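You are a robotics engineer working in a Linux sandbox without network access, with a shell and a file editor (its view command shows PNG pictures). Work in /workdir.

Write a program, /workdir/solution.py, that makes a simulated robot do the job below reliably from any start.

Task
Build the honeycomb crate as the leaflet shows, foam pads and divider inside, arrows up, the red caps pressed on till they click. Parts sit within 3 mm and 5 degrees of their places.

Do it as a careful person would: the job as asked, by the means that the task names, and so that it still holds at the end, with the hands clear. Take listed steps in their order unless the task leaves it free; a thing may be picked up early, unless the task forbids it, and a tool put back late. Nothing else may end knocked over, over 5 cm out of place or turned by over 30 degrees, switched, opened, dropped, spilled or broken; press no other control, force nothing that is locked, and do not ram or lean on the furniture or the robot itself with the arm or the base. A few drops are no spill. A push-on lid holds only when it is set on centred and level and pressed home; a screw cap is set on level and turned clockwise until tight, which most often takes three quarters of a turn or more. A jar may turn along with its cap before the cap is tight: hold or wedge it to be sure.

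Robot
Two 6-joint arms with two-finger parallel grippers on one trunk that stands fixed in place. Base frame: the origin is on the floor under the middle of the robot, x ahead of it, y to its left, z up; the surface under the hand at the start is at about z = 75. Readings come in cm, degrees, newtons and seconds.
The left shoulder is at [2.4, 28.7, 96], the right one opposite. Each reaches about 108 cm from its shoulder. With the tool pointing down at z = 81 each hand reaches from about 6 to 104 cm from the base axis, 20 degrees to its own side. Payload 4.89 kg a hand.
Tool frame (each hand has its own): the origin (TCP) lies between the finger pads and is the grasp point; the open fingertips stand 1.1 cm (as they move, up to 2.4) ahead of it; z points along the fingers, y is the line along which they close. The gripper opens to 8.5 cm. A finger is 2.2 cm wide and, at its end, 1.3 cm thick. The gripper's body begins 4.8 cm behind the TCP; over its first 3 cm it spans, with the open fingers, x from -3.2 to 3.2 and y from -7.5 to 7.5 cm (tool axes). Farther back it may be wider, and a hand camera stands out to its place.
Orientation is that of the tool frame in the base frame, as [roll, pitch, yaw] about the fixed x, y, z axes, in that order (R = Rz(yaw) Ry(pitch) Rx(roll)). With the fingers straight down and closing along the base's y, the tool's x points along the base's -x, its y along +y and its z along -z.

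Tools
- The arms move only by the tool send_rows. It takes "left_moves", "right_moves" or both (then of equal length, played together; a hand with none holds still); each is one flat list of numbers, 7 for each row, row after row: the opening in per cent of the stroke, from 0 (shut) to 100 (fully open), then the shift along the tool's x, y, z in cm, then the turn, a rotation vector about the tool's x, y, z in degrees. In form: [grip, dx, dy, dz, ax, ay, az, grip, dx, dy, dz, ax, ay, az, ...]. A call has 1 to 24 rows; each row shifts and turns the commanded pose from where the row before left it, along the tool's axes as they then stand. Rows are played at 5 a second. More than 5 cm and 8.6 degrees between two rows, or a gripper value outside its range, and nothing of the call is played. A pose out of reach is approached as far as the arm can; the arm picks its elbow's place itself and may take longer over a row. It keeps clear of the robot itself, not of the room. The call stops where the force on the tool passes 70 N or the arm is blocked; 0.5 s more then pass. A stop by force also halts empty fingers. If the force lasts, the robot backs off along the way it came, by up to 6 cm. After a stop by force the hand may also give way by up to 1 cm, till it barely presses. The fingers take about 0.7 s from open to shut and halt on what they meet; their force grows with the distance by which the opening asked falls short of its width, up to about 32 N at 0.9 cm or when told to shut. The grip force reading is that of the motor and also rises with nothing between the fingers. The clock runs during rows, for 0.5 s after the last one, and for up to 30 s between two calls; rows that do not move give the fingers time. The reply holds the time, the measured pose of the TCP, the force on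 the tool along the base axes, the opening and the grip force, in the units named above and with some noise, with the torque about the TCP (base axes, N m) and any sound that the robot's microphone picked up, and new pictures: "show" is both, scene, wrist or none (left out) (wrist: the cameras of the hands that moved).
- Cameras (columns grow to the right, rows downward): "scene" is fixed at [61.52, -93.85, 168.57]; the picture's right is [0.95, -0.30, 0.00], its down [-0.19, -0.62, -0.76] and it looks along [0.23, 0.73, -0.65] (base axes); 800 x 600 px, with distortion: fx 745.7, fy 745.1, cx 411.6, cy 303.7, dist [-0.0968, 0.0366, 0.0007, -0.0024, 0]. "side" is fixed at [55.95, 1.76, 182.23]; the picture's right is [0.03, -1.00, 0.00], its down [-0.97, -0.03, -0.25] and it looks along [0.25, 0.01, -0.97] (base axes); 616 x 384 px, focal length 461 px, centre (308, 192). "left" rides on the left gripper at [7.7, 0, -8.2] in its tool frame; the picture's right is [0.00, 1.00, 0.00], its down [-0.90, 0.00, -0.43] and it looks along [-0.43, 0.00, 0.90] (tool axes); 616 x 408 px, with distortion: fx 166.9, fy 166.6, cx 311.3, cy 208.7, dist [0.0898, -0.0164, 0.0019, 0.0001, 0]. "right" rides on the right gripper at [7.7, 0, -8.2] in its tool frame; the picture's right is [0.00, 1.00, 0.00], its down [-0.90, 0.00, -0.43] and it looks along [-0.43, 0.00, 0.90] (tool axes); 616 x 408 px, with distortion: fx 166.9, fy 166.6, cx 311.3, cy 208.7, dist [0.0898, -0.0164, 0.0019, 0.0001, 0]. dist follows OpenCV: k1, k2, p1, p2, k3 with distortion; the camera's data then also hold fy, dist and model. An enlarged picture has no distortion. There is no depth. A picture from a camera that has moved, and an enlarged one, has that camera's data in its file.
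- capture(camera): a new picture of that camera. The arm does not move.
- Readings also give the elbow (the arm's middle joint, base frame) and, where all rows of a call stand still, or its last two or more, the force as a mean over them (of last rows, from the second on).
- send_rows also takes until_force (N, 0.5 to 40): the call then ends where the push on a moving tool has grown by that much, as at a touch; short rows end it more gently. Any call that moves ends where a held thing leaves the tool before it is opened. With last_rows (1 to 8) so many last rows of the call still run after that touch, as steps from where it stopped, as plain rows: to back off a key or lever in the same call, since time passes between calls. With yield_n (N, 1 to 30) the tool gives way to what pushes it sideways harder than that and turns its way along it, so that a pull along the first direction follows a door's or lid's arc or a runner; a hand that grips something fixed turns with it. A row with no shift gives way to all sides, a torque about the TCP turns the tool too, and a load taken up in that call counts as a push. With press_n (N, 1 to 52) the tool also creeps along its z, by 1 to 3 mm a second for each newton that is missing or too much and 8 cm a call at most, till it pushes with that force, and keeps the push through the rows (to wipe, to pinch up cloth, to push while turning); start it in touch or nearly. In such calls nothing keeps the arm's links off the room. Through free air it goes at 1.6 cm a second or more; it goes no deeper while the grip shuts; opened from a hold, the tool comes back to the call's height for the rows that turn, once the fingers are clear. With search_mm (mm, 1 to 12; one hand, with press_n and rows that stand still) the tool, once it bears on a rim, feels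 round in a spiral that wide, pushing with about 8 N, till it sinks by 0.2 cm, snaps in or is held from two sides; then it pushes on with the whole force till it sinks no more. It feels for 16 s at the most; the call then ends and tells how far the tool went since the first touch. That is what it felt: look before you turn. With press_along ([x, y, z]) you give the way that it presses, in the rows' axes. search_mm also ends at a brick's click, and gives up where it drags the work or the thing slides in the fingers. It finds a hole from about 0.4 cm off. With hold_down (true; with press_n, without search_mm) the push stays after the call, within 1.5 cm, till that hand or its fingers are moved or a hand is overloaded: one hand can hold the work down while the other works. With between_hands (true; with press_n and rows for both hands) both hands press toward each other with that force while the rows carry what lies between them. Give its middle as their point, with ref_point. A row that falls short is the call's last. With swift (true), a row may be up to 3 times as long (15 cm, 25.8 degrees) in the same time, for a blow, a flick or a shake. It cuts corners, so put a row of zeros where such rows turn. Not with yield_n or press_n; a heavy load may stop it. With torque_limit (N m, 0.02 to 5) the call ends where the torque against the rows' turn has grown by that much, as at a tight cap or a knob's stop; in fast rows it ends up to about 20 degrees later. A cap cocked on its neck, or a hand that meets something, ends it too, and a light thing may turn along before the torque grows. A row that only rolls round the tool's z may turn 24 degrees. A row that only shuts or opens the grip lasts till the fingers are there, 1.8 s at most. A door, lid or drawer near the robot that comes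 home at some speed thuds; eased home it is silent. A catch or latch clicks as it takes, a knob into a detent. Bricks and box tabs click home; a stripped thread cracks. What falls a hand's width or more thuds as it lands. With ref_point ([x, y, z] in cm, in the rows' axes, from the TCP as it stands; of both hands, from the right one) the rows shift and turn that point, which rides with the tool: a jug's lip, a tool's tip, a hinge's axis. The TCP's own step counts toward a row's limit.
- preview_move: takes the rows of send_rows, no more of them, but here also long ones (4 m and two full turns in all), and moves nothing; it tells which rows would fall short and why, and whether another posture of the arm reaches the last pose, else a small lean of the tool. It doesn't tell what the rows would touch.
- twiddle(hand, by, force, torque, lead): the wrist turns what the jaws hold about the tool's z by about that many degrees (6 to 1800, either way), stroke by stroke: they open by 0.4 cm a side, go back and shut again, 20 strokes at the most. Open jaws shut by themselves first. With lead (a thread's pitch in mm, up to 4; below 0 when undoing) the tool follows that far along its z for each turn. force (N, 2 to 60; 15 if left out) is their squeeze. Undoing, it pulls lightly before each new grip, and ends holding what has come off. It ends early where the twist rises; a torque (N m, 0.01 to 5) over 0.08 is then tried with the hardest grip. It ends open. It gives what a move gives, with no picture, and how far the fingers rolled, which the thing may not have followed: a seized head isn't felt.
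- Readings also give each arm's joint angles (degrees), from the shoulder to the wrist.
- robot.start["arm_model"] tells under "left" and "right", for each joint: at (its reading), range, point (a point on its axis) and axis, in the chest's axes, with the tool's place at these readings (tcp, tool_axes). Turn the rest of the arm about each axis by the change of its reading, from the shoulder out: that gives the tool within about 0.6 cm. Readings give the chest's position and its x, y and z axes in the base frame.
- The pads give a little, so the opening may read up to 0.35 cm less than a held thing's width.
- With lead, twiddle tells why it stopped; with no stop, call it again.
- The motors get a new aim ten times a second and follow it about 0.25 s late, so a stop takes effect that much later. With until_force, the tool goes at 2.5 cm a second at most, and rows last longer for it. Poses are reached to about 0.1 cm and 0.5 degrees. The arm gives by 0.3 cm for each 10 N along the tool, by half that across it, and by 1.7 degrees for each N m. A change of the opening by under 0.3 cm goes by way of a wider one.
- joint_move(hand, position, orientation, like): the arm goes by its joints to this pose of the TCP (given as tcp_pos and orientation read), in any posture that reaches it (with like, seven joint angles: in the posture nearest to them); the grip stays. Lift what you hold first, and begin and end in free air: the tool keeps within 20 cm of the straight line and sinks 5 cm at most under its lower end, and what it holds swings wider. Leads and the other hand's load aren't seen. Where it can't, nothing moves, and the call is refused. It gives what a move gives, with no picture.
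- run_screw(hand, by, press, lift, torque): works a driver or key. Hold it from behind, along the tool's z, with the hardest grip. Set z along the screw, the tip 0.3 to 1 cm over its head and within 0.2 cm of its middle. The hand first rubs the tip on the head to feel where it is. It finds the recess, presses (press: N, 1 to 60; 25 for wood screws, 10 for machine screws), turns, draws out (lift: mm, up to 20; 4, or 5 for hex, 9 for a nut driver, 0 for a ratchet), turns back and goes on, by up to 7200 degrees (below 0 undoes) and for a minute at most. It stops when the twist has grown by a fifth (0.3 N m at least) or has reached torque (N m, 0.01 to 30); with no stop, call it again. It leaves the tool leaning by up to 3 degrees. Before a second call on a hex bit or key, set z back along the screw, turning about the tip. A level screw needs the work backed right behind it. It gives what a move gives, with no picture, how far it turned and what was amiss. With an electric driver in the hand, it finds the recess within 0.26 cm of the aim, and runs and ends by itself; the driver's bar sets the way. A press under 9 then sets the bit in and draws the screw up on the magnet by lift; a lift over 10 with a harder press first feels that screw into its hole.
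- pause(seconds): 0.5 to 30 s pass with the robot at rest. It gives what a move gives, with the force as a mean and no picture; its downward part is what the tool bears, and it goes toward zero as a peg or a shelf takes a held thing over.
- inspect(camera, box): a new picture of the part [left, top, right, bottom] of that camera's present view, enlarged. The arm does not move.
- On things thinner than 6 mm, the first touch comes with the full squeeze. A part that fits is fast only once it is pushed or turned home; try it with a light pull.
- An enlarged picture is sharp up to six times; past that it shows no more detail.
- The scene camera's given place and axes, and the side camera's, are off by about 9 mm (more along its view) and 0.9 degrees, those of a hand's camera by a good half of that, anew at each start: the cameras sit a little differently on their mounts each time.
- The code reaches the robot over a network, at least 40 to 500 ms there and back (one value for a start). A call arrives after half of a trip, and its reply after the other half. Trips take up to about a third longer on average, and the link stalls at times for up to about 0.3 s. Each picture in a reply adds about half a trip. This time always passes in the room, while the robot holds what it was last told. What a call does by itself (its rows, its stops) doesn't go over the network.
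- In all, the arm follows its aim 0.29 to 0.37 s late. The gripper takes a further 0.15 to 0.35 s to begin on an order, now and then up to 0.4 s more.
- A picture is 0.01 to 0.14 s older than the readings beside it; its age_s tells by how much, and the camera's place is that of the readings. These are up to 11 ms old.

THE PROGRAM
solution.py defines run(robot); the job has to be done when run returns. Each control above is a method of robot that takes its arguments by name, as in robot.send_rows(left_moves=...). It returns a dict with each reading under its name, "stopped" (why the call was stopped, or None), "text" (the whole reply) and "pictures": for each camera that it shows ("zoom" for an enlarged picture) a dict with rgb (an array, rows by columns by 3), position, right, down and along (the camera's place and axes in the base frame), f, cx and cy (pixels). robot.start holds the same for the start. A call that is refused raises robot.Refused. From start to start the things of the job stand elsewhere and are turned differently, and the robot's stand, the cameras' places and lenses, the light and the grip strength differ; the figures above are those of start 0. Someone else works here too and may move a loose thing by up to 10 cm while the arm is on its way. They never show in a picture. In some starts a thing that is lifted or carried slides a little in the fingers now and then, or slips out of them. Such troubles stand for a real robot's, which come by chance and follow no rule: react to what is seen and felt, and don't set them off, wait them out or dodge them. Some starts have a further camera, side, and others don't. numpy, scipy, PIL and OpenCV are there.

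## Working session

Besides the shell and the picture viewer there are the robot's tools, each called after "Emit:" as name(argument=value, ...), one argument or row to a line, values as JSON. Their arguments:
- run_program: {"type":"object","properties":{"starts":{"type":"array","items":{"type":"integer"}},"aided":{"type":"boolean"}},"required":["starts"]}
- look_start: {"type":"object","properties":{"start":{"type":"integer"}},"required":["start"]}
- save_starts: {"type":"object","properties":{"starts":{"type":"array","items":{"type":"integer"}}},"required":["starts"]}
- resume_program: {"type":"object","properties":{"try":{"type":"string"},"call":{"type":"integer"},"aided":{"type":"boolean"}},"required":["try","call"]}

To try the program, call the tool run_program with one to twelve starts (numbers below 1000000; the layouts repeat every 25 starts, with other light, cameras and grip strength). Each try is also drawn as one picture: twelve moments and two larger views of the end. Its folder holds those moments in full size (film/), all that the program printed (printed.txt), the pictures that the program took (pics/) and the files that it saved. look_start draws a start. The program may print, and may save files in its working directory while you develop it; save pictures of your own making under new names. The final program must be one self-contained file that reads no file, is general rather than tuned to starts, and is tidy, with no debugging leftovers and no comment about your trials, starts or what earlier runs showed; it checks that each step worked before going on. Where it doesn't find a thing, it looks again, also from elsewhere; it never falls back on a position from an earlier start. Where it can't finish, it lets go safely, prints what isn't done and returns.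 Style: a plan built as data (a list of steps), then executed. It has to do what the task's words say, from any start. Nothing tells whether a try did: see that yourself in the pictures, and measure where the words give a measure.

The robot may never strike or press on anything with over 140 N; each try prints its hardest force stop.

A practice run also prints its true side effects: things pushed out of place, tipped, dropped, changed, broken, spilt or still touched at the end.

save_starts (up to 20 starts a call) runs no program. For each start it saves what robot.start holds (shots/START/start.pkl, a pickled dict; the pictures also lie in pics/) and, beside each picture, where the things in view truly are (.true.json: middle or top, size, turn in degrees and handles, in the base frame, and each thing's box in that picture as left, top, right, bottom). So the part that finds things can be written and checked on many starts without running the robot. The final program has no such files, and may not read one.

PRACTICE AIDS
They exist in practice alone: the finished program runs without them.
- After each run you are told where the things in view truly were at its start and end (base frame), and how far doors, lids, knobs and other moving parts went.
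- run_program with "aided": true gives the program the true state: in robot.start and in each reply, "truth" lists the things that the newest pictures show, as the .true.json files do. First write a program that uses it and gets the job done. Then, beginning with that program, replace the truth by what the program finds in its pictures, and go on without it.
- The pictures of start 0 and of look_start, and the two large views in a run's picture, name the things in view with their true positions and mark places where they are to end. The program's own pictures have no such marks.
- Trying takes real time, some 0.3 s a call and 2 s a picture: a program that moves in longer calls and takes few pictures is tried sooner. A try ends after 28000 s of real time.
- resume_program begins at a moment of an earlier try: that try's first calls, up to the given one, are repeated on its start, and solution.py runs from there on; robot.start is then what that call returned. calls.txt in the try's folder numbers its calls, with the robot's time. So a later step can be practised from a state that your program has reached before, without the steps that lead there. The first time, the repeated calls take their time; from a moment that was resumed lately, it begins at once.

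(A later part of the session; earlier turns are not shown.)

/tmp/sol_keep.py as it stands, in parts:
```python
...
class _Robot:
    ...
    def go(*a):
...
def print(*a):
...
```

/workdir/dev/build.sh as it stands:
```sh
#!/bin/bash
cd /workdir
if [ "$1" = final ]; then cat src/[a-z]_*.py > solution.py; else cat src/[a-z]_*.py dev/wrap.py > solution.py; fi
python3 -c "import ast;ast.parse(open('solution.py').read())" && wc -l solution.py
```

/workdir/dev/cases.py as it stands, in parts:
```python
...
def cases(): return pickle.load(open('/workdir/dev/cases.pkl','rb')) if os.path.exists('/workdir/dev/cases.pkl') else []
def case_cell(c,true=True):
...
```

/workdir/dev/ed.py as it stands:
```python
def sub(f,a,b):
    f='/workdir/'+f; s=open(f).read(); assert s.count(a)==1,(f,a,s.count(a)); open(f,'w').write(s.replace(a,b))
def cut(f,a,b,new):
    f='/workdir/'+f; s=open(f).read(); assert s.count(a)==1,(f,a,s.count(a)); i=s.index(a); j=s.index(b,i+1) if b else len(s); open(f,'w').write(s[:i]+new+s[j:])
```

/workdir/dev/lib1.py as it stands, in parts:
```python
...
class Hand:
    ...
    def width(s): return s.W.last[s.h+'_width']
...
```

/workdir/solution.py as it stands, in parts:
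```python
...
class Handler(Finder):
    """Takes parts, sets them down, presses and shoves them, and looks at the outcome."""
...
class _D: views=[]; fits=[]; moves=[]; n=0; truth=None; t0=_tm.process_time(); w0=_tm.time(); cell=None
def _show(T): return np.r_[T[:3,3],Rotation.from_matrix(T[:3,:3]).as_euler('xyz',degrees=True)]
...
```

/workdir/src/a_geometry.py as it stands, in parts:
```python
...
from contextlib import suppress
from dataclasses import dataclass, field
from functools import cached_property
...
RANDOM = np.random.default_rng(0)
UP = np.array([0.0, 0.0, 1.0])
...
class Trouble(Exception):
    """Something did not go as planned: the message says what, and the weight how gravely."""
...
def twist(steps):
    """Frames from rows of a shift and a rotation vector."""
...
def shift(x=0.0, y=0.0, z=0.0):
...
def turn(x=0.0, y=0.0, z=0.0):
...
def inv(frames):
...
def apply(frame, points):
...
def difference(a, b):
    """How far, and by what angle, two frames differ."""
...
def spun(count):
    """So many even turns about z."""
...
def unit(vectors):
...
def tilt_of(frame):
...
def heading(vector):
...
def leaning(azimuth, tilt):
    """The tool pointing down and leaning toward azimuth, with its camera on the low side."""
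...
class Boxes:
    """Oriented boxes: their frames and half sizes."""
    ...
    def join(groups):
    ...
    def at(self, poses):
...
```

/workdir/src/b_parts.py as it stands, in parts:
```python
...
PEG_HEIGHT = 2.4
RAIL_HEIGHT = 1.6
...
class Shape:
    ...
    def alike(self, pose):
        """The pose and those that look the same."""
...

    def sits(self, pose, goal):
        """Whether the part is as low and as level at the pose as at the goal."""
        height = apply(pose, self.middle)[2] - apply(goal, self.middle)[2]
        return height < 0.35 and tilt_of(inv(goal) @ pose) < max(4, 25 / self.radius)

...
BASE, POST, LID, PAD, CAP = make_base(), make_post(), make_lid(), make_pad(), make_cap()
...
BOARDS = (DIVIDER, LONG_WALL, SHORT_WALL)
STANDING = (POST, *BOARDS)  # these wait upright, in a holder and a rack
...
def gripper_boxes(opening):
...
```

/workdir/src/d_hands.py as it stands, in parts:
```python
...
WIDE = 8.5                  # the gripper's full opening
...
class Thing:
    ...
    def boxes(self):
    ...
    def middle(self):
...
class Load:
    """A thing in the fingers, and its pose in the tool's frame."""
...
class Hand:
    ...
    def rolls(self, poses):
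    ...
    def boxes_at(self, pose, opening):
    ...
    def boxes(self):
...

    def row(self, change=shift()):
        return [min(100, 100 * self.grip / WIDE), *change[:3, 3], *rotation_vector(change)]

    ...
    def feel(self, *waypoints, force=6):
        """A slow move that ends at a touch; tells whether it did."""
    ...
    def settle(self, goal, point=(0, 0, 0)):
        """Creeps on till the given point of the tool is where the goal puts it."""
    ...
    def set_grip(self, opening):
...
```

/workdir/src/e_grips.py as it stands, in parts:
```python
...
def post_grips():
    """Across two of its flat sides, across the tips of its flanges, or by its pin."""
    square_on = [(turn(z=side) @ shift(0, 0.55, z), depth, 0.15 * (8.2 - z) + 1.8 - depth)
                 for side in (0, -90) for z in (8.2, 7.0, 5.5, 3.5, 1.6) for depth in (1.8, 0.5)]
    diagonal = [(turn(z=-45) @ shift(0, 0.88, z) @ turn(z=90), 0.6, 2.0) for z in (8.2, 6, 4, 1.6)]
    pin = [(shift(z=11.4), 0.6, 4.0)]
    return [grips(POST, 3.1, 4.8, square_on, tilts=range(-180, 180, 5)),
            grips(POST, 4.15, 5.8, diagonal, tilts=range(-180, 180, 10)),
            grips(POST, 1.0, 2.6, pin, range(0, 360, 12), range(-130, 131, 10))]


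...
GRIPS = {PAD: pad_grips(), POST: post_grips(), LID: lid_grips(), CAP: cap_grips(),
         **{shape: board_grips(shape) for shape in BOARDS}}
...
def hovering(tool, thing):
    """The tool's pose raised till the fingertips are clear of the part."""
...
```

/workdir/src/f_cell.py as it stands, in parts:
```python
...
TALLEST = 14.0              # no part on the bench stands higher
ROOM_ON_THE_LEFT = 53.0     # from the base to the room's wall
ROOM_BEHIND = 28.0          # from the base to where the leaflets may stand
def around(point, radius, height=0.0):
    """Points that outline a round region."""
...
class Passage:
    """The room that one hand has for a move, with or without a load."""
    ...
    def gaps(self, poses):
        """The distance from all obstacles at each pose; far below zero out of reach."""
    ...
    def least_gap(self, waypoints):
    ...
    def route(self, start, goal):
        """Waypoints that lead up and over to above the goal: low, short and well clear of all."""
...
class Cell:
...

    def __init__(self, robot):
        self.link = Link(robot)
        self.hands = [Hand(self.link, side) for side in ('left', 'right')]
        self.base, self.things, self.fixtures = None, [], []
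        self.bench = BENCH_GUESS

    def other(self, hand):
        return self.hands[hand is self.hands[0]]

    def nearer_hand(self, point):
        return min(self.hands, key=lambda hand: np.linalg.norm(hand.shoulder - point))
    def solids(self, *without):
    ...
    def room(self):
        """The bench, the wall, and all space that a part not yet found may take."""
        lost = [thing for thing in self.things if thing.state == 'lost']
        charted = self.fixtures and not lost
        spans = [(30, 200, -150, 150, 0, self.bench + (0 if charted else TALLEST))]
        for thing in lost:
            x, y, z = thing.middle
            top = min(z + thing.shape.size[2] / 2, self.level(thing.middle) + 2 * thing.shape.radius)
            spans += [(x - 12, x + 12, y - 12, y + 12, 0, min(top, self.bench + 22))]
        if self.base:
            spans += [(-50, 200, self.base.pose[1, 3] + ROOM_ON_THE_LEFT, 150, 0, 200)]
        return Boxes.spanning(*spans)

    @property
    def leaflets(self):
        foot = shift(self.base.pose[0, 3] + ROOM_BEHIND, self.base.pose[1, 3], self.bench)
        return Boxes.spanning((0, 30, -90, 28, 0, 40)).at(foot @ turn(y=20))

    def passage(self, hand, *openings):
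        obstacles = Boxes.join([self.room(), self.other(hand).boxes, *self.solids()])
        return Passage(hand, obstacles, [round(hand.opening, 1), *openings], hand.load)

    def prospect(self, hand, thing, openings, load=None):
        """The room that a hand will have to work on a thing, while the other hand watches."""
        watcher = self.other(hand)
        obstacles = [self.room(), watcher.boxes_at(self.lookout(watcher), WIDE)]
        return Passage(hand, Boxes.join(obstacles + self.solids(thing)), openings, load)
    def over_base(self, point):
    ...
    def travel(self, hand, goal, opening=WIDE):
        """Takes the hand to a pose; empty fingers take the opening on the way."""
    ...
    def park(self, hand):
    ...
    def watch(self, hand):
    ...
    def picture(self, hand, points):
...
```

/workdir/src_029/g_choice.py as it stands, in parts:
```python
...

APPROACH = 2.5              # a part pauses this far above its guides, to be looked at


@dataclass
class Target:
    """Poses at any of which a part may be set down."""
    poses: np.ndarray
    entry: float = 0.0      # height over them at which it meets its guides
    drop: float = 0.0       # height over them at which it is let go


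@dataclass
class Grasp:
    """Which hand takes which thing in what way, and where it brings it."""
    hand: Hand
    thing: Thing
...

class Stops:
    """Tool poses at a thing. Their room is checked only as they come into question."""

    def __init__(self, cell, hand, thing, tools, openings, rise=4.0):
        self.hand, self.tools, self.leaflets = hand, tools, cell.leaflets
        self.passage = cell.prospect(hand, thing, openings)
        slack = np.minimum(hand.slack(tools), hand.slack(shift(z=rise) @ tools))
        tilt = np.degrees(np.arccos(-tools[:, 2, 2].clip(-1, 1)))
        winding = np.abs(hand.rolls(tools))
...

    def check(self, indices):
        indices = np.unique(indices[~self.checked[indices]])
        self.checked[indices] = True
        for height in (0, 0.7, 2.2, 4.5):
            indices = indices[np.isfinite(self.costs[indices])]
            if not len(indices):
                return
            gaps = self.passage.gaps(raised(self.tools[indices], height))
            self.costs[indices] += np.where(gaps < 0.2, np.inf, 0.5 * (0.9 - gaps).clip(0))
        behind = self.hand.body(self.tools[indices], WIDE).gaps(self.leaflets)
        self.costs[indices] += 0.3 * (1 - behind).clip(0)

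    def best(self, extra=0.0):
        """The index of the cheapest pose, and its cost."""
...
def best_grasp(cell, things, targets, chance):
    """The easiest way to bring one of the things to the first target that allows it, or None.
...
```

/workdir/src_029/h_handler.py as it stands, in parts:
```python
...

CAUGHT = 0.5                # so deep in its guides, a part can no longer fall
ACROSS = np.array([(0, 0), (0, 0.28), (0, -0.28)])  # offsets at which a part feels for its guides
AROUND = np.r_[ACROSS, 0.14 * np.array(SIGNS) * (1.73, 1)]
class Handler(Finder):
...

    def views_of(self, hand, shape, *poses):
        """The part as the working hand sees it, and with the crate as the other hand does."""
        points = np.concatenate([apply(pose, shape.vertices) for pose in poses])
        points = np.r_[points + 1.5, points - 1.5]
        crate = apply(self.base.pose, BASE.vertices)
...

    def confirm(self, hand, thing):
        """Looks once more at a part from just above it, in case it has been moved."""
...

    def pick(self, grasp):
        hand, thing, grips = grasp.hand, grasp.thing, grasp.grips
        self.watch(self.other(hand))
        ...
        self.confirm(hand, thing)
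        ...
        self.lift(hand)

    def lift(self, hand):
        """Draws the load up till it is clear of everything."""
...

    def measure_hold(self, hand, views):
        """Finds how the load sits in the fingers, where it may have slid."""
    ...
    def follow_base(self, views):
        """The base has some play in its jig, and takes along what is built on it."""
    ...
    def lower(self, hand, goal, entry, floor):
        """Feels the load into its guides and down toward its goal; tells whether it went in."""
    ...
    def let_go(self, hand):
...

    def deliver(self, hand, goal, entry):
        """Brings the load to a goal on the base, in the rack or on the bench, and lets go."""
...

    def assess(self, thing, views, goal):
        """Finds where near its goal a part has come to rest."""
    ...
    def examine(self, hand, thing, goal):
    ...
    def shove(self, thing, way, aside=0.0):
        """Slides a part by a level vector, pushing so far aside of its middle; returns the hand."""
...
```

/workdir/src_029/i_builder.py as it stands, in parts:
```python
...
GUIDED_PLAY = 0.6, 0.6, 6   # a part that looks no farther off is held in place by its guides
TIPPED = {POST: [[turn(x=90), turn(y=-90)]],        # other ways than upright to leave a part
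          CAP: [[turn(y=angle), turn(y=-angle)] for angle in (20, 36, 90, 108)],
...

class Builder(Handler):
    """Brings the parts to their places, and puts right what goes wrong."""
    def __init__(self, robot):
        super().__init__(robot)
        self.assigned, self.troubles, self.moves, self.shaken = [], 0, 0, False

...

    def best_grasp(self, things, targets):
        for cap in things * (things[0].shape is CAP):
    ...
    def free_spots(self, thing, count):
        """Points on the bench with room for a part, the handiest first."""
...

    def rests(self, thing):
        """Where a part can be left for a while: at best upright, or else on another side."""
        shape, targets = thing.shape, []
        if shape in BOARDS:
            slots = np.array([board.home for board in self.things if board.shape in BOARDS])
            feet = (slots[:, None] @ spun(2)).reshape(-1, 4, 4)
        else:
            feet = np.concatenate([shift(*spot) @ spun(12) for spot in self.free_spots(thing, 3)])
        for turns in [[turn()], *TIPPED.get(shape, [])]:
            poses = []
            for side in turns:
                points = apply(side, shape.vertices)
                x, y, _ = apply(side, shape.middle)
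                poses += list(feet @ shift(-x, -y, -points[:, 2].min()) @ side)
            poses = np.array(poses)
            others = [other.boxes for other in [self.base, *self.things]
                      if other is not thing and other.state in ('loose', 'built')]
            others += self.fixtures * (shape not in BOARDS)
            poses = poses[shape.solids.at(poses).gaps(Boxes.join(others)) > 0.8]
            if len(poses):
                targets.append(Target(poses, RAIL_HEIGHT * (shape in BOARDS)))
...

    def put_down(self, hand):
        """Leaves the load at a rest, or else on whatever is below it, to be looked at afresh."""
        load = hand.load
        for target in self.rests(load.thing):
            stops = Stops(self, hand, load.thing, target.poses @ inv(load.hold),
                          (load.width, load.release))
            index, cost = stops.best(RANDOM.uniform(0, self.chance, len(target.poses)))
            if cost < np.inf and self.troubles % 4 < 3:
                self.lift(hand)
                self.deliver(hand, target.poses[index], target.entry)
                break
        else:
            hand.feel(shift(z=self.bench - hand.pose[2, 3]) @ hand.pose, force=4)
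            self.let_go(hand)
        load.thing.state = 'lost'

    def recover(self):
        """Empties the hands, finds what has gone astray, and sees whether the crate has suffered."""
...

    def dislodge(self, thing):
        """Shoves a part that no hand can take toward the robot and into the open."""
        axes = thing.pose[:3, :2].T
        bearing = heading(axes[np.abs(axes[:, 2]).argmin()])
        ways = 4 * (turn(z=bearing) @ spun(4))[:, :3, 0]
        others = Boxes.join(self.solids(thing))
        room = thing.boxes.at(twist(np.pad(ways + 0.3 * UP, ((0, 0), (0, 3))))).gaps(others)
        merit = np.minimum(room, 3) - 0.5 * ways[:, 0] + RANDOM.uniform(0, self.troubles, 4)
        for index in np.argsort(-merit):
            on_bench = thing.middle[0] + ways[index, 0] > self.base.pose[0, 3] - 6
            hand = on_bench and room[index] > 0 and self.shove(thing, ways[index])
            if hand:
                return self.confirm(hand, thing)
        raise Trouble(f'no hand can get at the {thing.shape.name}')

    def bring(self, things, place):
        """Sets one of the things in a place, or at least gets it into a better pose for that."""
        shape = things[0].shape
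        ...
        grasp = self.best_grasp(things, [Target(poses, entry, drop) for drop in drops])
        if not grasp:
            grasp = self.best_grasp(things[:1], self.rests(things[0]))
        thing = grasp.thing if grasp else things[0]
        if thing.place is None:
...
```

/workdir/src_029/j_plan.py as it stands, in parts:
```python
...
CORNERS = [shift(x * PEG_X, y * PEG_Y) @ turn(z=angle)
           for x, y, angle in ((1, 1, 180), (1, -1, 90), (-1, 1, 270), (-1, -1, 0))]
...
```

View /tmp/m2.png

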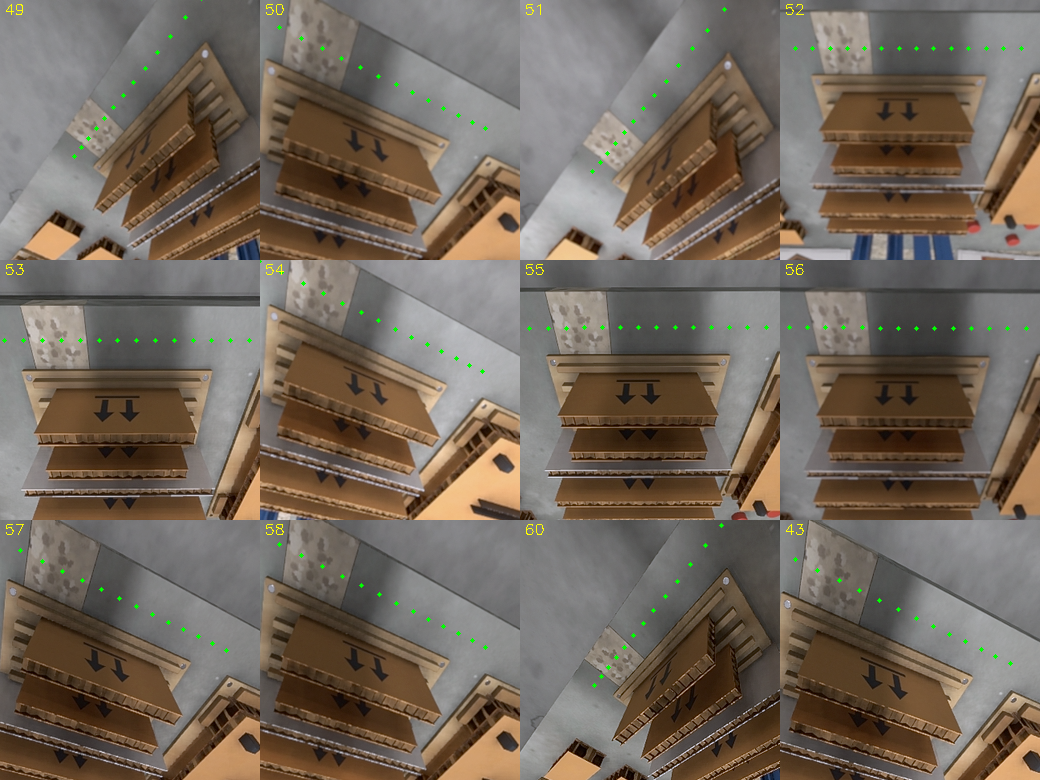

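```bash
cd /workdir; python3 - <<'E'
exec(open('dev/ed.py').read())
# --- grips
sub('src/e_grips.py','for z in (8.2, 7.0, 5.5, 3.5, 1.6) for depth in (1.8, 0.5)]','for z in (8.2, 7.0, 5.5, 3.5, 1.6)\n                 for depth in (1.8, 0.5, -0.2)]')
sub('src/e_grips.py','''    diagonal = [(turn(z=-45) @ shift(0, 0.88, z) @ turn(z=90), 0.6, 2.0) for z in (8.2, 6, 4, 1.6)]
    pin = [(shift(z=11.4), 0.6, 4.0)]''','''    diagonal = [(turn(z=-45) @ shift(0, 0.88, z) @ turn(z=90), 0.6, 2.0) for z in (8.2, 6, 4, 1.6)]
    pin = [(shift(z=11.4), depth, 4.6 - depth) for depth in (0.9, 0.4)]''')
# --- cell
sub('src/f_cell.py','''ROOM_ON_THE_LEFT = 53.0 ''','''BENCH_IN_FRONT = 18.5       # from the base to safely past the bench's edge
ROOM_ON_THE_LEFT = 53.0 ''')
sub('src/f_cell.py','''        spans = [(30, 200, -150, 150, 0, self.bench + (0 if charted else TALLEST))]''','''        spans = [(self.front, 200, -150, 150, 0, self.bench + (0 if charted else TALLEST))]''')
sub('src/f_cell.py','''    @property
    def leaflets(self):''','''    @property
    def front(self):
        return self.base.pose[0, 3] - BENCH_IN_FRONT if self.base else 30.0

    @property
    def leaflets(self):''')
sub('src/f_cell.py','''        obstacles = Boxes.join([self.room(), self.other(hand).boxes, *self.solids()])
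        return Passage(hand, obstacles, [round(hand.opening, 1), *openings], hand.load)
''','''        other = self.other(hand)
        obstacles = Boxes.join([self.room(), other.boxes, *other.burden(other.pose), *self.solids()])
        return Passage(hand, obstacles, [round(hand.opening, 1), *openings], hand.load)
''')
sub('src/d_hands.py','''    def row(self, change''','''    def burden(self, pose):
        """The boxes of the load, if there is one, with the tool at the pose."""
        return [self.load.thing.shape.solids.at(pose @ self.load.hold)] if self.load else []

    def row(self, change''')
# --- choice
cut('src/g_choice.py','class Stops:','    def check(self, indices)','''def strain(hand, tools, rise=4.0):
    """How awkward each pose is for the arm, which must be able to rise from it."""
    slack = np.minimum(hand.slack(tools), hand.slack(shift(z=rise) @ tools))
    tilt = np.degrees(np.arccos(-tools[:, 2, 2].clip(-1, 1)))
    costs = (0.02 * tilt + 0.12 * (6 - slack).clip(0) + 0.4 * (2.5 - slack).clip(0)
             + 0.01 * (np.abs(hand.rolls(tools)) - 110).clip(0) + 1.5 * (-tools[:, 2, 0]).clip(0))
    return np.where(slack < 0.3, np.inf, costs)


class Stops:
    """Tool poses at a thing. Their room is checked only as they come into question."""

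    def __init__(self, cell, hand, thing, tools, openings, rise=4.0):
        self.hand, self.tools, self.leaflets = hand, tools, cell.leaflets
        self.passage = cell.prospect(hand, thing, openings)
        corners = gripper_boxes(max(openings)).corners().reshape(-1, 3)
        lowest = tools[:, 2, 3] + (tools[:, 2, :3] @ corners[ConvexHull(corners).vertices].T).min(1)
        self.costs = np.where(lowest < cell.bench + 0.2, np.inf, strain(hand, tools, rise))
        self.checked = np.isinf(self.costs)

''')
open('src/g_choice.py','a').write('''def second_grips(cell, giver, target):
    """The costs, families and poses of the other hand's grips that keep clear of the giver's.

    Those that suit the target are best, and else those that leave the top of the part free.
    """
    load, taker = giver.load, cell.other(giver)
    giving = Boxes.join([gripper_boxes(load.release).at(inv(load.hold) @ shift(z=-back))
                         for back in (0, 3)])
    for grips in GRIPS[load.thing.shape]:
        clear = gripper_boxes(grips.opening).at(grips.tools).gaps(giving, far=1.0) > 0.7
        tools = grips.tools[clear]
        places = Stops(cell, taker, load.thing, (target.poses[:, None] @ tools).reshape(-1, 4, 4),
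                       (grips.release, grips.width), target.entry + APPROACH)
        places.check(np.arange(len(places.tools)))
        costs = np.minimum(places.costs.reshape(len(target.poses), -1).min(0), 10 + tools[:, 2, 3])
        yield from zip(costs + grips.costs[clear], itertools.repeat(grips), tools)


def best_meeting(cell, giver, target, chance):
    """Where over the bench one hand holds out its load, and the grips and tool pose of the other."""
    load, taker = giver.load, cell.other(giver)
    ways = sorted(second_grips(cell, giver, target),
                  key=lambda way: way[0] + RANDOM.uniform(0, 1 + chance))[:300]
    steps = RANDOM.uniform((-12, -25, 14, -60, -60, -180), (-2, 10, 26, 60, 60, 180), (400, 6))
    poses = (shift(*cell.base.pose[:3, 3]) @ twist(steps * (1, 1, 1, 1, 1, 0))
             @ twist(steps * (0, 0, 0, 0, 0, 1)) @ leaning(0, 0))
    passage = cell.passage(giver)
    own = np.where(passage.gaps(poses) > 2.5, strain(giver, poses) + 0.05 * steps[:, 2], np.inf)
    costs = [cost + own + strain(taker, poses @ load.hold @ tool) for cost, _, tool in ways]
    for index in np.argsort(np.ravel(costs))[:min(200, np.isfinite(costs).sum())]:
        (_, grips, tool), pose = ways[index // len(poses)], poses[index % len(poses)]
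        others = [cell.room(), giver.boxes_at(pose, load.release), *cell.solids()]
        tool_pose = pose @ load.hold @ tool
        waiting = tool_pose @ shift(z=-STANDOFF)
        if Passage(taker, Boxes.join(others), [grips.opening]).least_gap([waiting, tool_pose]) > 0.6:
            with suppress(Trouble):
                passage.route(giver.pose, pose)
                Passage(taker, Boxes.join(others + giver.burden(pose)),
                        [WIDE, grips.opening]).route(taker.pose, waiting)
                return pose, grips, tool
    raise Trouble(f'the {load.thing.shape.name} cannot be passed to the other hand')


''')
sub('src/g_choice.py','''to be looked at

''','''to be looked at
STANDOFF = 9.0              # a hand waits this far back to take a part from the other

''')
# --- handler
cut('src/h_handler.py','    def pick(self, grasp):','    def lift(self','''    def grab(self, hand, thing, grips, tool, clear):
        """Moves in from the clear pose and shuts the fingers; tells whether they hold the part."""
        aim = thing.pose @ tool
        hand.settle(clear)
        if not hand.feel(shift(*0.3 * unit((clear - aim)[:3, 3])) @ aim):
            hand.settle(aim)
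        arrived = hand.pose
        if difference(arrived, aim)[0] < 0.35:
            hand.set_grip(0)
        if abs(hand.opening - grips.width) > 0.45:
            hand.set_grip(grips.opening)
            hand.feel(clear)
            return False
        hold = shift(*(inv(arrived) @ aim)[:3, 3] * (1, 0, 1)) @ inv(tool)
        hand.load = Load(thing, hold, hand.opening, grips.release)
        thing.state, thing.pushes, thing.fast = 'held', 0, False
        return True

    def pick(self, grasp):
        hand, thing, tool = grasp.hand, grasp.thing, grasp.tool
        self.watch(self.other(hand))
        self.travel(hand, hovering(thing.pose @ tool, thing), grasp.grips.opening)
        self.confirm(hand, thing)
        if not self.grab(hand, thing, grasp.grips, tool, hovering(thing.pose @ tool, thing)):
            thing.state = 'lost'
            raise Trouble(f'the fingers did not get hold of the {thing.shape.name}')
        self.lift(hand)

    def hand_over(self, giver, target):
        """Passes the load to the other hand; returns the hand that then holds it."""
        taker, load, thing = self.other(giver), giver.load, giver.load.thing
        self.park(taker)
        pose, grips, tool = best_meeting(self, giver, target, self.chance)
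        self.travel(giver, pose)
        self.travel(taker, pose @ load.hold @ tool @ shift(z=-STANDOFF), grips.opening)
        region = around(apply(pose @ load.hold, thing.shape.middle), thing.shape.radius + 2, 12)
        seen = self.measure_hold(giver, [self.picture(hand, region) for hand in self.hands])
        thing.pose = giver.pose @ load.hold
        aim = thing.pose @ tool
        clear = aim @ shift(z=-STANDOFF)
        room = Passage(taker, giver.boxes_at(giver.pose, load.release), [grips.opening])
        if not seen or difference(taker.pose, clear)[0] > 2 or room.least_gap([clear, aim]) < 0.2:
            return giver
        if not self.grab(taker, thing, grips, tool, clear):
            return giver
        giver.load = None
        giver.set_grip(load.release)
        giver.feel(giver.pose @ shift(z=-STANDOFF), force=10)
        self.watch(giver)
        return taker

''')
cut('src/h_handler.py','    def deliver(self','    def assess(self','''    def ready(self, hand, target):
        """The hand and the goal for a load, which changes hands till its hold allows a goal."""
        shape = hand.load.thing.shape
        for attempt in range(1 + HANDOVERS * (shape in STANDING)):
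            hand = self.hand_over(hand, target) if attempt else hand
            for goal in target.poses:
                above = shift(z=target.entry + APPROACH) @ goal @ inv(hand.load.hold)
                if hand.slack(above[None])[0] > -0.3 and self.lowest(hand, goal) <= target.highest:
                    self.watch(self.other(hand))
                    return hand, goal
        raise Trouble(f'the {shape.name} cannot be set down as it is held')

    def deliver(self, hand, goal, entry):
        """Brings the load to a goal on the base, in the rack or on the bench, and lets go."""
        thing, clicks = hand.load.thing, self.link.clicks
        on_base = goal[2, 3] > self.base.pose[2, 3] - 1 and self.over_base(goal[:3, 3])
        for attempt in range(4):
            target = Target(thing.shape.alike(goal), entry)
            hand, goal = self.ready(hand, target)
            hold = hand.load.hold
            self.travel(hand, shift(z=entry + APPROACH) @ goal @ inv(hold))
            views = self.views_of(hand, thing.shape, hand.pose @ hold)
            if on_base:
                goal = self.follow_base(views) @ goal
            seen = self.measure_hold(hand, views) or attempt > 0
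            floor = self.lowest(hand, goal)
            if not seen or difference(hold, hand.load.hold)[1] > 6 or floor > target.highest:
                continue
            if self.lower(hand, goal, entry, floor):
                self.let_go(hand)
                thing.fast = self.link.clicks > clicks
                return self.examine(hand, thing, goal)
            self.lift(hand)
        raise Trouble(f'the {thing.shape.name} cannot be set down where it is to go')

''')
sub('src/h_handler.py','''CAUGHT = 0.5                # so deep in its guides, a part can no longer fall
''','''HANDOVERS = 4               # at most, to get a better hold of a part
''')
sub('src/g_choice.py','''    drop: float = 0.0       # height over them at which it is let go
''','''    drop: float = 0.0       # height over them at which it is let go

    @property
    def highest(self):
        """The greatest height at which the part may be let go."""
        return max(self.entry - CAUGHT - 0.1, 0.5)
''')
sub('src/g_choice.py','STANDOFF = 9.0 ','CAUGHT = 0.5                # so deep in its guides, a part can no longer fall\nSTANDOFF = 9.0 ')
sub('src/h_handler.py','''    def views_of(self''','''    def __init__(self, robot):
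        super().__init__(robot)
        self.troubles, self.moves = 0, 0    # in the present step of the plan

    @property
    def chance(self):
        """How freely to choose: the longer a step takes, the more other ways are tried."""
        return 0.3 * self.troubles + 0.2 * max(0, self.moves - 3)

    def views_of(self''')
# --- builder
cut('src/i_builder.py','TIPPED = ','class Builder','''TIPPED = (20, 36, 90, 108)  # at such angles a cap may be let go, to turn it over by stages


''')
cut('src/i_builder.py','        self.assigned, self.troubles','    def best_grasp(self, things','''        self.assigned, self.shaken = [], False

''')
cut('src/i_builder.py','    def rests(self','    def put_down','''    def rests(self, thing):
        """Where a part can be left for a while: upright, or for a cap also on its side."""
        shape = thing.shape
        others = [other.boxes for other in [self.base, *self.things]
                  if other is not thing and other.state in ('loose', 'built')]
        if shape in STANDING:
            family = BOARDS if shape in BOARDS else [POST]
            homes = np.array([other.home for other in self.things if other.shape in family])
            poses = (homes[:, None] @ spun(4 // shape.turns)).reshape(-1, 4, 4)
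            groups, entry = [poses], PEG_HEIGHT if shape is POST else RAIL_HEIGHT
        else:
            feet = np.concatenate([shift(*spot) @ spun(12) for spot in self.free_spots(thing, 3)])
            tipped = [np.concatenate([feet @ shape.lying(turn(y=sign * angle))
                                      for angle in TIPPED for sign in (1, -1)])]
            groups, entry = [feet] + (tipped if shape is CAP else []), 0.0
            others += self.fixtures
        groups = [poses[shape.solids.at(poses).gaps(Boxes.join(others)) > 0.7] for poses in groups]
        return [Target(poses, entry) for poses in groups if len(poses)]

''')
cut('src/i_builder.py','    def put_down','    def recover','''    def put_down(self, hand):
        """Leaves the load at a rest, or else on whatever is below it, to be looked at afresh."""
        load, thing = hand.load, hand.load.thing
        for target in self.rests(thing) if self.troubles % 4 < 3 else ():
            stops = Stops(self, hand, thing, target.poses @ inv(load.hold),
                          (load.width, load.release))
            index, cost = stops.best(RANDOM.uniform(0, self.chance, len(target.poses)))
            if cost < np.inf or thing.shape in STANDING:
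                self.lift(hand)
                self.deliver(hand, target.poses[index], target.entry)
                break
        else:
            hand.feel(shift(z=self.bench - hand.pose[2, 3]) @ hand.pose, force=4)
            self.let_go(hand)
        thing.state = 'lost'

''')
sub('src/i_builder.py','''        if not grasp:
            grasp = self.best_grasp(things[:1], self.rests(things[0]))
''','''        if not grasp and shape in STANDING:
            aloft = shift(*self.base.pose[:3, 3] + (-8, -12, 22) - things[0].middle) @ things[0].pose
            grasp = self.best_grasp(things[:1], [Target(aloft[None])])
            grasp = grasp and replace(grasp, goal=poses[0], entry=entry)
        elif not grasp:
            grasp = self.best_grasp(things[:1], self.rests(things[0]))
''')
sub('src/a_geometry.py','import dataclass, field','import dataclass, field, replace')
sub('src/b_parts.py','''    def sits(self''','''    def lying(self, attitude):
        """The pose in which the part, so turned, stands on the floor with its middle over 0."""
        x, y, _ = apply(attitude, self.middle)
        return shift(-x, -y, -apply(attitude, self.vertices)[:, 2].min()) @ attitude

    def sits(self''')
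cut('src/i_builder.py','    def dislodge(self','    def bring(self','''    def dislodge(self, thing):
        """Shoves a part that no hand can take toward the robot and into the open."""
        axes = thing.pose[:3, :2].T
        bearing = heading(axes[np.abs(axes[:, 2]).argmin()])
        ways = 4 * (turn(z=bearing) @ spun(4))[:, :3, 0]
        ahead = thing.middle[0] + ways[:, 0] - self.base.pose[0, 3]
        others = Boxes.join(self.solids(thing))
        room = thing.boxes.at(twist(np.pad(ways + 0.3 * UP, ((0, 0), (0, 3))))).gaps(others)
        merit = np.minimum(room, 3) - 0.5 * ways[:, 0] + RANDOM.uniform(0, self.troubles, 4)
        usable = (room > 0) & (ahead > -8) & ((ahead < 15) | (ways[:, 0] < 1))
        for index in np.argsort(-merit):
            hand = usable[index] and self.shove(thing, ways[index])
            if hand:
                return self.confirm(hand, thing)
        raise Trouble(f'no hand can get at the {thing.shape.name}')

''')
E
cat dev/fake.py | cut -c1-220
```

```text
# kinematic stand-in for planning tests
class Fake:
    def __init__(s,n=0):
        s.start=pickle.load(open(f'/workdir/shots/{n}/start.pkl','rb')); s.st=dict(s.start); s.st['text']=''; s.st['stopped']=None; s.n=0
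    def put(s,h,p,o,w=8.5):
        s.st[h+'_tcp_pos']=list(p); s.st[h+'_orientation']=list(o); s.st[h+'_width']=w
    def send_rows(s,**kw):
        s.n+=1
        for h in ('left','right'):
            if h+'_moves' in kw:
                T=tool_of(s.st,h)
                for r in np.reshape(kw[h+'_moves'],(-1,7)): T=T@twist(r[1:])
                w=r[0]*8.5/100
                s.put(h,T[:3,3],Rotation.from_matrix(T[:3,:3]).as_euler('xyz',degrees=True),max(w,getattr(s,'width',{}).get(h,0)))
        return dict(s.st)
import json
SH={'corner post':POST,'corner cap':CAP,'foam pad':PAD,'crate lid':LID,'white divider':DIVIDER,'long wall':LONG_WALL,'short wall':SHORT_WALL}
def truthlist(n):
    out=[]
    for f in glob.glob(f'/workdir/shots/{n}/pics/*.true.json'):
        d=json.load(open(f)); d=d['things'] if isinstance(d,dict) else d
        for t in d:
            if not any(t['name']==u['name'] and np.linalg.norm(np.subtract(t['centre'],u['centre']))<.5 for u in out): out.append(t)
    return out
def truecell(n,cls=None):
    r=Fake(n); c=(cls or Builder)(r); b=shift(75.2,4,80.3)@turn(z=90); c.base=Thing(BASE,b,b,'built'); c.fake=r
    for t in truthlist(n):
        sh=SH[t['name']]
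        if sh in (POST,*BOARDS): continue
        p=shift(*t['centre'][:2],75)@turn(z=t['yaw']); c.things.append(Thing(sh,p,p))
    for y,a in ((-30.5,180),(-25.5,90),(-20.5,0),(-15.5,-90)):
        p=shift(90,y,75.8)@turn(z=a); c.things.append(Thing(POST,p,p))
    for x,sh in ((66.4,SHORT_WALL),(69.7,SHORT_WALL),(73,DIVIDER),(76.3,LONG_WALL),(79.6,LONG_WALL)):
        p=shift(x,-24.5,75.8)@turn(z=90); c.things.append(Thing(sh,p,p))
    c.add_fixtures()
    return c
CORN=[((-1,-1),0),((1,-1),90),((1,1),180),((-1,1),270)]
PLACES=[(PAD,shift(0,-3.7)),(PAD,shift(0,3.7))]+[(POST,shift(x*10.5,y*7.2)@turn(z=a)) for (x,y),a in CORN]+[(DIVIDER,shift())]+[(LONG_WALL,shift(0,y)) for y in (-7.2,7.2)]+[(SHORT_WALL,shift(x)@turn(z=90)) for x in (10.5
```

```bash
cd /workdir; python3 - <<'E'
exec(open('dev/ed.py').read())
sub('src/i_builder.py','''            tipped = [np.concatenate([feet @ shape.lying(turn(y=sign * angle))
                                      for angle in TIPPED for sign in (1, -1)])]
''','''            tipped = [np.concatenate([feet @ shape.lying(turn(y=sign * angle)) for sign in (1, -1)])
                      for angle in TIPPED]
''')
E
cat > dev/kin.py <<'E'
# kinematic dry run of bring() with the senses stubbed
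exec(open('/workdir/dev/cases.py').read())
def stub(cell,log):
    cell.picture=lambda h,p:None; cell.confirm=lambda h,t:None; cell.measure_hold=lambda h,v:True; cell.follow_base=lambda v:np.eye(4)
    cell.examine=lambda h,t,g:None; cell.fake.width={}
    def lower(h,goal,entry,floor): h.feel(shift(z=floor)@goal@inv(h.load.hold)); log.append(f'set {h.side[0]} floor {floor:.1f}'); return True
    cell.lower=lower; g0=cell.grab
    def grab(h,t,grips,tool,clear):
        cell.fake.width[h.side]=grips.width; log.append(f'{h.side[0]} w{grips.width} z{tool[2,3]:.1f} tilt{180-tilt_of(clear):.0f}'); return g0(h,t,grips,tool,clear)
    cell.grab=grab
    for h in cell.hands:
        def sg(o,h=h,s=h.set_grip):
            if o: cell.fake.width.pop(h.side,0)
            s(o)
        h.set_grip=sg
def others_built(cell,t):
    if t.shape is POST:
        free=[p for p in CORNERS if not any(u.shape is POST and u.state=='built' and difference(u.pose,cell.base.pose@p)[0]<2 for u in cell.things)]
        for u in cell.things:
            if u.shape is POST and u is not t and u.state=='loose': u.pose=cell.base.pose@free.pop(0); u.state='built'
        t.place=free[0]
def dry(cell,t):
    log=[]; stub(cell,log); t0=time.time()
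    for h in cell.hands: h.load=None; h.set_grip(WIDE); cell.watch(h)
    try: cell.bring([t],t.place)
    except Trouble as e: log.append('!! '+str(e))
    return ' | '.join(log),round(time.time()-t0)
if sys.argv[0].endswith('kin.py'):
  for i in map(int,sys.argv[1:]):
    R,cell,t=case_cell(cases()[i]); others_built(cell,t); print(i,t.shape.name,*dry(cell,t),flush=True)
E
(python3 dev/kin.py 2 3 5 6 7 > /tmp/o1 2>&1 &  python3 dev/kin.py 8 11 14 16 17 19 20 > /tmp/o2 2>&1; wait); cat /tmp/o1 /tmp/o2
```

```text
Traceback (most recent call last):
  File "/workdir/dev/kin.py", line 30, in <module>
    R,cell,t=case_cell(cases()[i]); others_built(cell,t); print(i,t.shape.name,*dry(cell,t),flush=True)
                                                                                ~~~^^^^^^^^
  File "/workdir/dev/kin.py", line 24, in dry
    for h in cell.hands: h.load=None; h.set_grip(WIDE); cell.watch(h)
                                                        ~~~~~~~~~~^^^
  File "sol", line 1315, in watch
  File "sol", line 1302, in travel
Trouble: the right hand was stopped on its way
8 divider r w1.0 z8.1 tilt30 | set r floor 0.0 1
11 divider r w1.0 z8.1 tilt30 | set r floor 0.0 1
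14 short wall !! no hand can get at the short wall 0
16 divider r w1.0 z8.1 tilt27 | set r floor 0.0 1
17 short wall !! no hand can get at the short wall 0
19 long wall r w1.0 z9.5 tilt16 | set r floor 0.0 1
20 short wall l w1.0 z9.5 tilt5 | set l floor 0.0 1
```

```bash
cd /workdir; sed -i "s/cell.fake.width={}/cell.fake.width={}; cell.fake.st['stopped']=None; cell.fake.st['text']=''/" dev/kin.py
cat > dev/kin2.py <<'E'
# random fallen posts / boards, dry run
exec(open('/workdir/dev/kin.py').read())
kind,seed,n=sys.argv[1],int(sys.argv[2]),int(sys.argv[3]); rng=np.random.default_rng(seed)
for k in range(n):
    if kind=='post':
        R,cell,t=case_cell(cases()[7]); others_built(cell,t)
        while True:
            roll=rng.choice([0,90,180,270,-135+360,45]); att=turn(z=rng.uniform(0,360))@turn(y=90)@turn(z=roll)
            if roll in (225,) and False: continue
            p=shift(rng.uniform(84,101),rng.uniform(-32,12),75)@POST.lying(att)
            if t.shape.solids.at(p).gaps(Boxes.join(cell.solids(t)))[0]>0.05 and np.sort(apply(p,POST.vertices)[:,2])[5]<75.12: break
        d=f'roll {roll} yaw {heading(p[:,2]):.0f}'
    else:
        R,cell,t=case_cell(cases()[rng.choice([4,13,20])]); a=rng.choice([90,-90,180]); p=t.home@turn(x=rng.uniform(-3,3))@t.shape.lying(turn(y=a)); d=f'{t.shape.name} {a}'
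    t.pose=p; print(t.middle.round(0),d,*dry(cell,t),flush=True)
E
( (python3 dev/kin.py 2 3 5 6 7; python3 dev/kin2.py board 1 8) > /tmp/o1 2>&1 &  python3 dev/kin2.py post 1 16 > /tmp/o2 2>&1; wait); cat /tmp/o1 /tmp/o2
```

```text
2 post r w3.1 z3.3 tilt1 | l w3.1 z8.7 tilt95 | set l floor 0.0 2
3 post r w1.0 z11.1 tilt11 | l w3.1 z4.8 tilt54 | set l floor 0.0 3
5 long wall !! no hand can get at the long wall 3
6 long wall r w1.0 z9.9 tilt51 | set r floor 2.8 3
7 post r w3.1 z0.9 tilt15 | l w3.1 z8.6 tilt34 | set l floor 0.0 2
[ 77. -25.  85.] long wall -90 r w1.0 z9.1 tilt55 | set r floor 0.0 3
[ 74. -25.  86.] divider 90 r w1.0 z7.7 tilt55 | set r floor 0.0 1
[ 73. -25.  86.] divider 90 r w1.0 z7.5 tilt50 | set r floor 0.0 1
[ 73. -25.  80.] divider 180  0
[ 76. -25.  85.] long wall -90 r w1.0 z9.1 tilt55 | set r floor 0.0 1
[ 70. -24.  81.] short wall 180 r w1.0 z0.0 tilt0 | l w1.0 z9.5 tilt122 | set l floor 0.0 3
[ 70. -24.  82.] short wall 90 l w1.0 z8.5 tilt35 | set l floor 5.0 2
[ 73. -25.  86.] divider 90 r w1.0 z7.7 tilt55 | set r floor 0.0 1
[91.  4. 77.] roll 270 yaw 112 l w3.1 z8.2 tilt5 | r w1.0 z12.9 tilt49 | set r floor 0.0 2
[101.  10.  77.] roll 0 yaw 175 l w3.1 z8.8 tilt20 | r w1.0 z12.9 tilt71 | set r floor 0.0 2
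[97. -5. 77.] roll 0 yaw -136 r w3.1 z9.2 tilt35 | set r floor 0.0 0
[ 97. -24.  77.] roll 270 yaw -114 r w3.1 z8.2 tilt5 | l w3.1 z10.6 tilt93 | set l floor 0.0 2
[98. -0. 77.] roll 270 yaw -149 r w3.1 z9.0 tilt25 | l w1.0 z12.8 tilt68 | set l floor 0.0 2
[94. 11. 77.] roll 0 yaw 113 l w3.1 z8.2 tilt5 | r w1.0 z12.9 tilt62 | set r floor 0.0 2
[ 97. -19.  77.] roll 0 yaw -178 r w3.1 z8.0 tilt35 | set r floor 0.0 0
[ 98. -15.  77.] roll 0 yaw 83 r w1.0 z12.1 tilt41 | set r floor 0.0 1
[ 97. -13.  77.] roll 270 yaw 103 r w1.0 z11.4 tilt18 | l w4.15 z5.2 tilt101 | set l floor 0.0 3
[96. -6. 77.] roll 270 yaw -50 l w3.1 z0.8 tilt25 | r w3.1 z8.7 tilt79 | set r floor 0.0 2
[ 97. -21.  77.] roll 270 yaw 104 r w1.0 z11.1 tilt21 | l w4.15 z7.2 tilt99 | set l floor 0.0 2
[93.  2. 77.] roll 270 yaw -13 l w3.1 z1.6 tilt5 | r w3.1 z8.7 tilt91 | set r floor 0.0 2
[100.  10.  77.] roll 270 yaw 162 l w3.1 z8.8 tilt20 | r w1.0 z12.9 tilt63 | set r floor 0.0 2
[95.  5. 77.] roll 270 yaw -73 l w3.1 z7.0 tilt40 | r w3.1 z8.7 tilt89 | set r floor 0.0 3
[100. -12.  77.] roll 270 yaw -153 r w3.1 z8.8 tilt20 | l w1.0 z12.7 tilt61 | set l floor 0.0 4
[94.  3. 77.] roll 0 yaw 98 l w3.1 z9.1 tilt30 | r w1.0 z12.9 tilt61 | set r floor 0.0 2
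```

```bash
cd /workdir; python3 - <<'E'
import pickle,numpy as np
st=pickle.load(open('shots/0/start.pkl','rb'))
for k,v in st['arm_model']['right'].items(): print(k,np.round(v,2).tolist())
E
cat > dev/hov.py <<'E'

# ---- practice harness: every post and board changes hands once before it is set down
_WALL=3000; _NP=12; _seen=set(); _ready0=Handler.ready; _ho0=Handler.hand_over
def _ready(self,hand,target):
    t=hand.load.thing
    if t.shape in STANDING and id(t) not in _seen:
        _seen.add(id(t)); hand=self.hand_over(hand,target)
    return _ready0(self,hand,target)
def _ho(self,giver,target):
    _D.log.write(f'## HANDOVER {giver.load.thing.shape.name} from {giver.side}\n'); h=_ho0(self,giver,target)
    _D.log.write(f'## now {h.side} width {h.load.width} tool {_show(inv(h.load.hold))}\n'); return h
Handler.ready=_ready; Handler.hand_over=_ho
E
dev/build.sh; cat dev/hov.py >> solution.py
```

```text
at [-7.52, 13.01, 0.0, 85.75, 98.83, 90.14, -7.55]
range [[-170.0, 170.0], [-95.0, 112.0], [0.0, 0.0], [2.0, 164.0], [-66.0, 273.0], [-170.0, 170.0], [-175.0, 175.0]]
point [[6.0, -42.0, 0.0], [7.81, -28.32, 0.0], [7.81, -28.32, 0.0], [15.58, -42.56, 41.41], [53.99, -47.63, 35.44], [55.65, -35.04, 35.44], [65.57, -36.37, 25.45]]
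axis [[0.0, 0.0, 1.0], [0.13, 0.99, 0.0], [0.0, 0.0, 0.0], [0.13, 0.99, 0.0], [-0.13, -0.99, 0.0], [-0.99, 0.13, -0.0], [0.0, -0.0, -1.0]]
2448 solution.py
Traceback (most recent call last):
  File "<stdin>", line 3, in <module>
    return _wrapfunc(a, 'round', decimals=decimals, out=out)
    return _wrapit(obj, method, *args, **kwds)
    result = getattr(arr, method)(*args, **kwds)
numpy._core._exceptions._UFuncOutputCastingError: Cannot cast ufunc 'multiply' output from dtype('float64') to dtype('bool') with casting rule 'same_kind'
```

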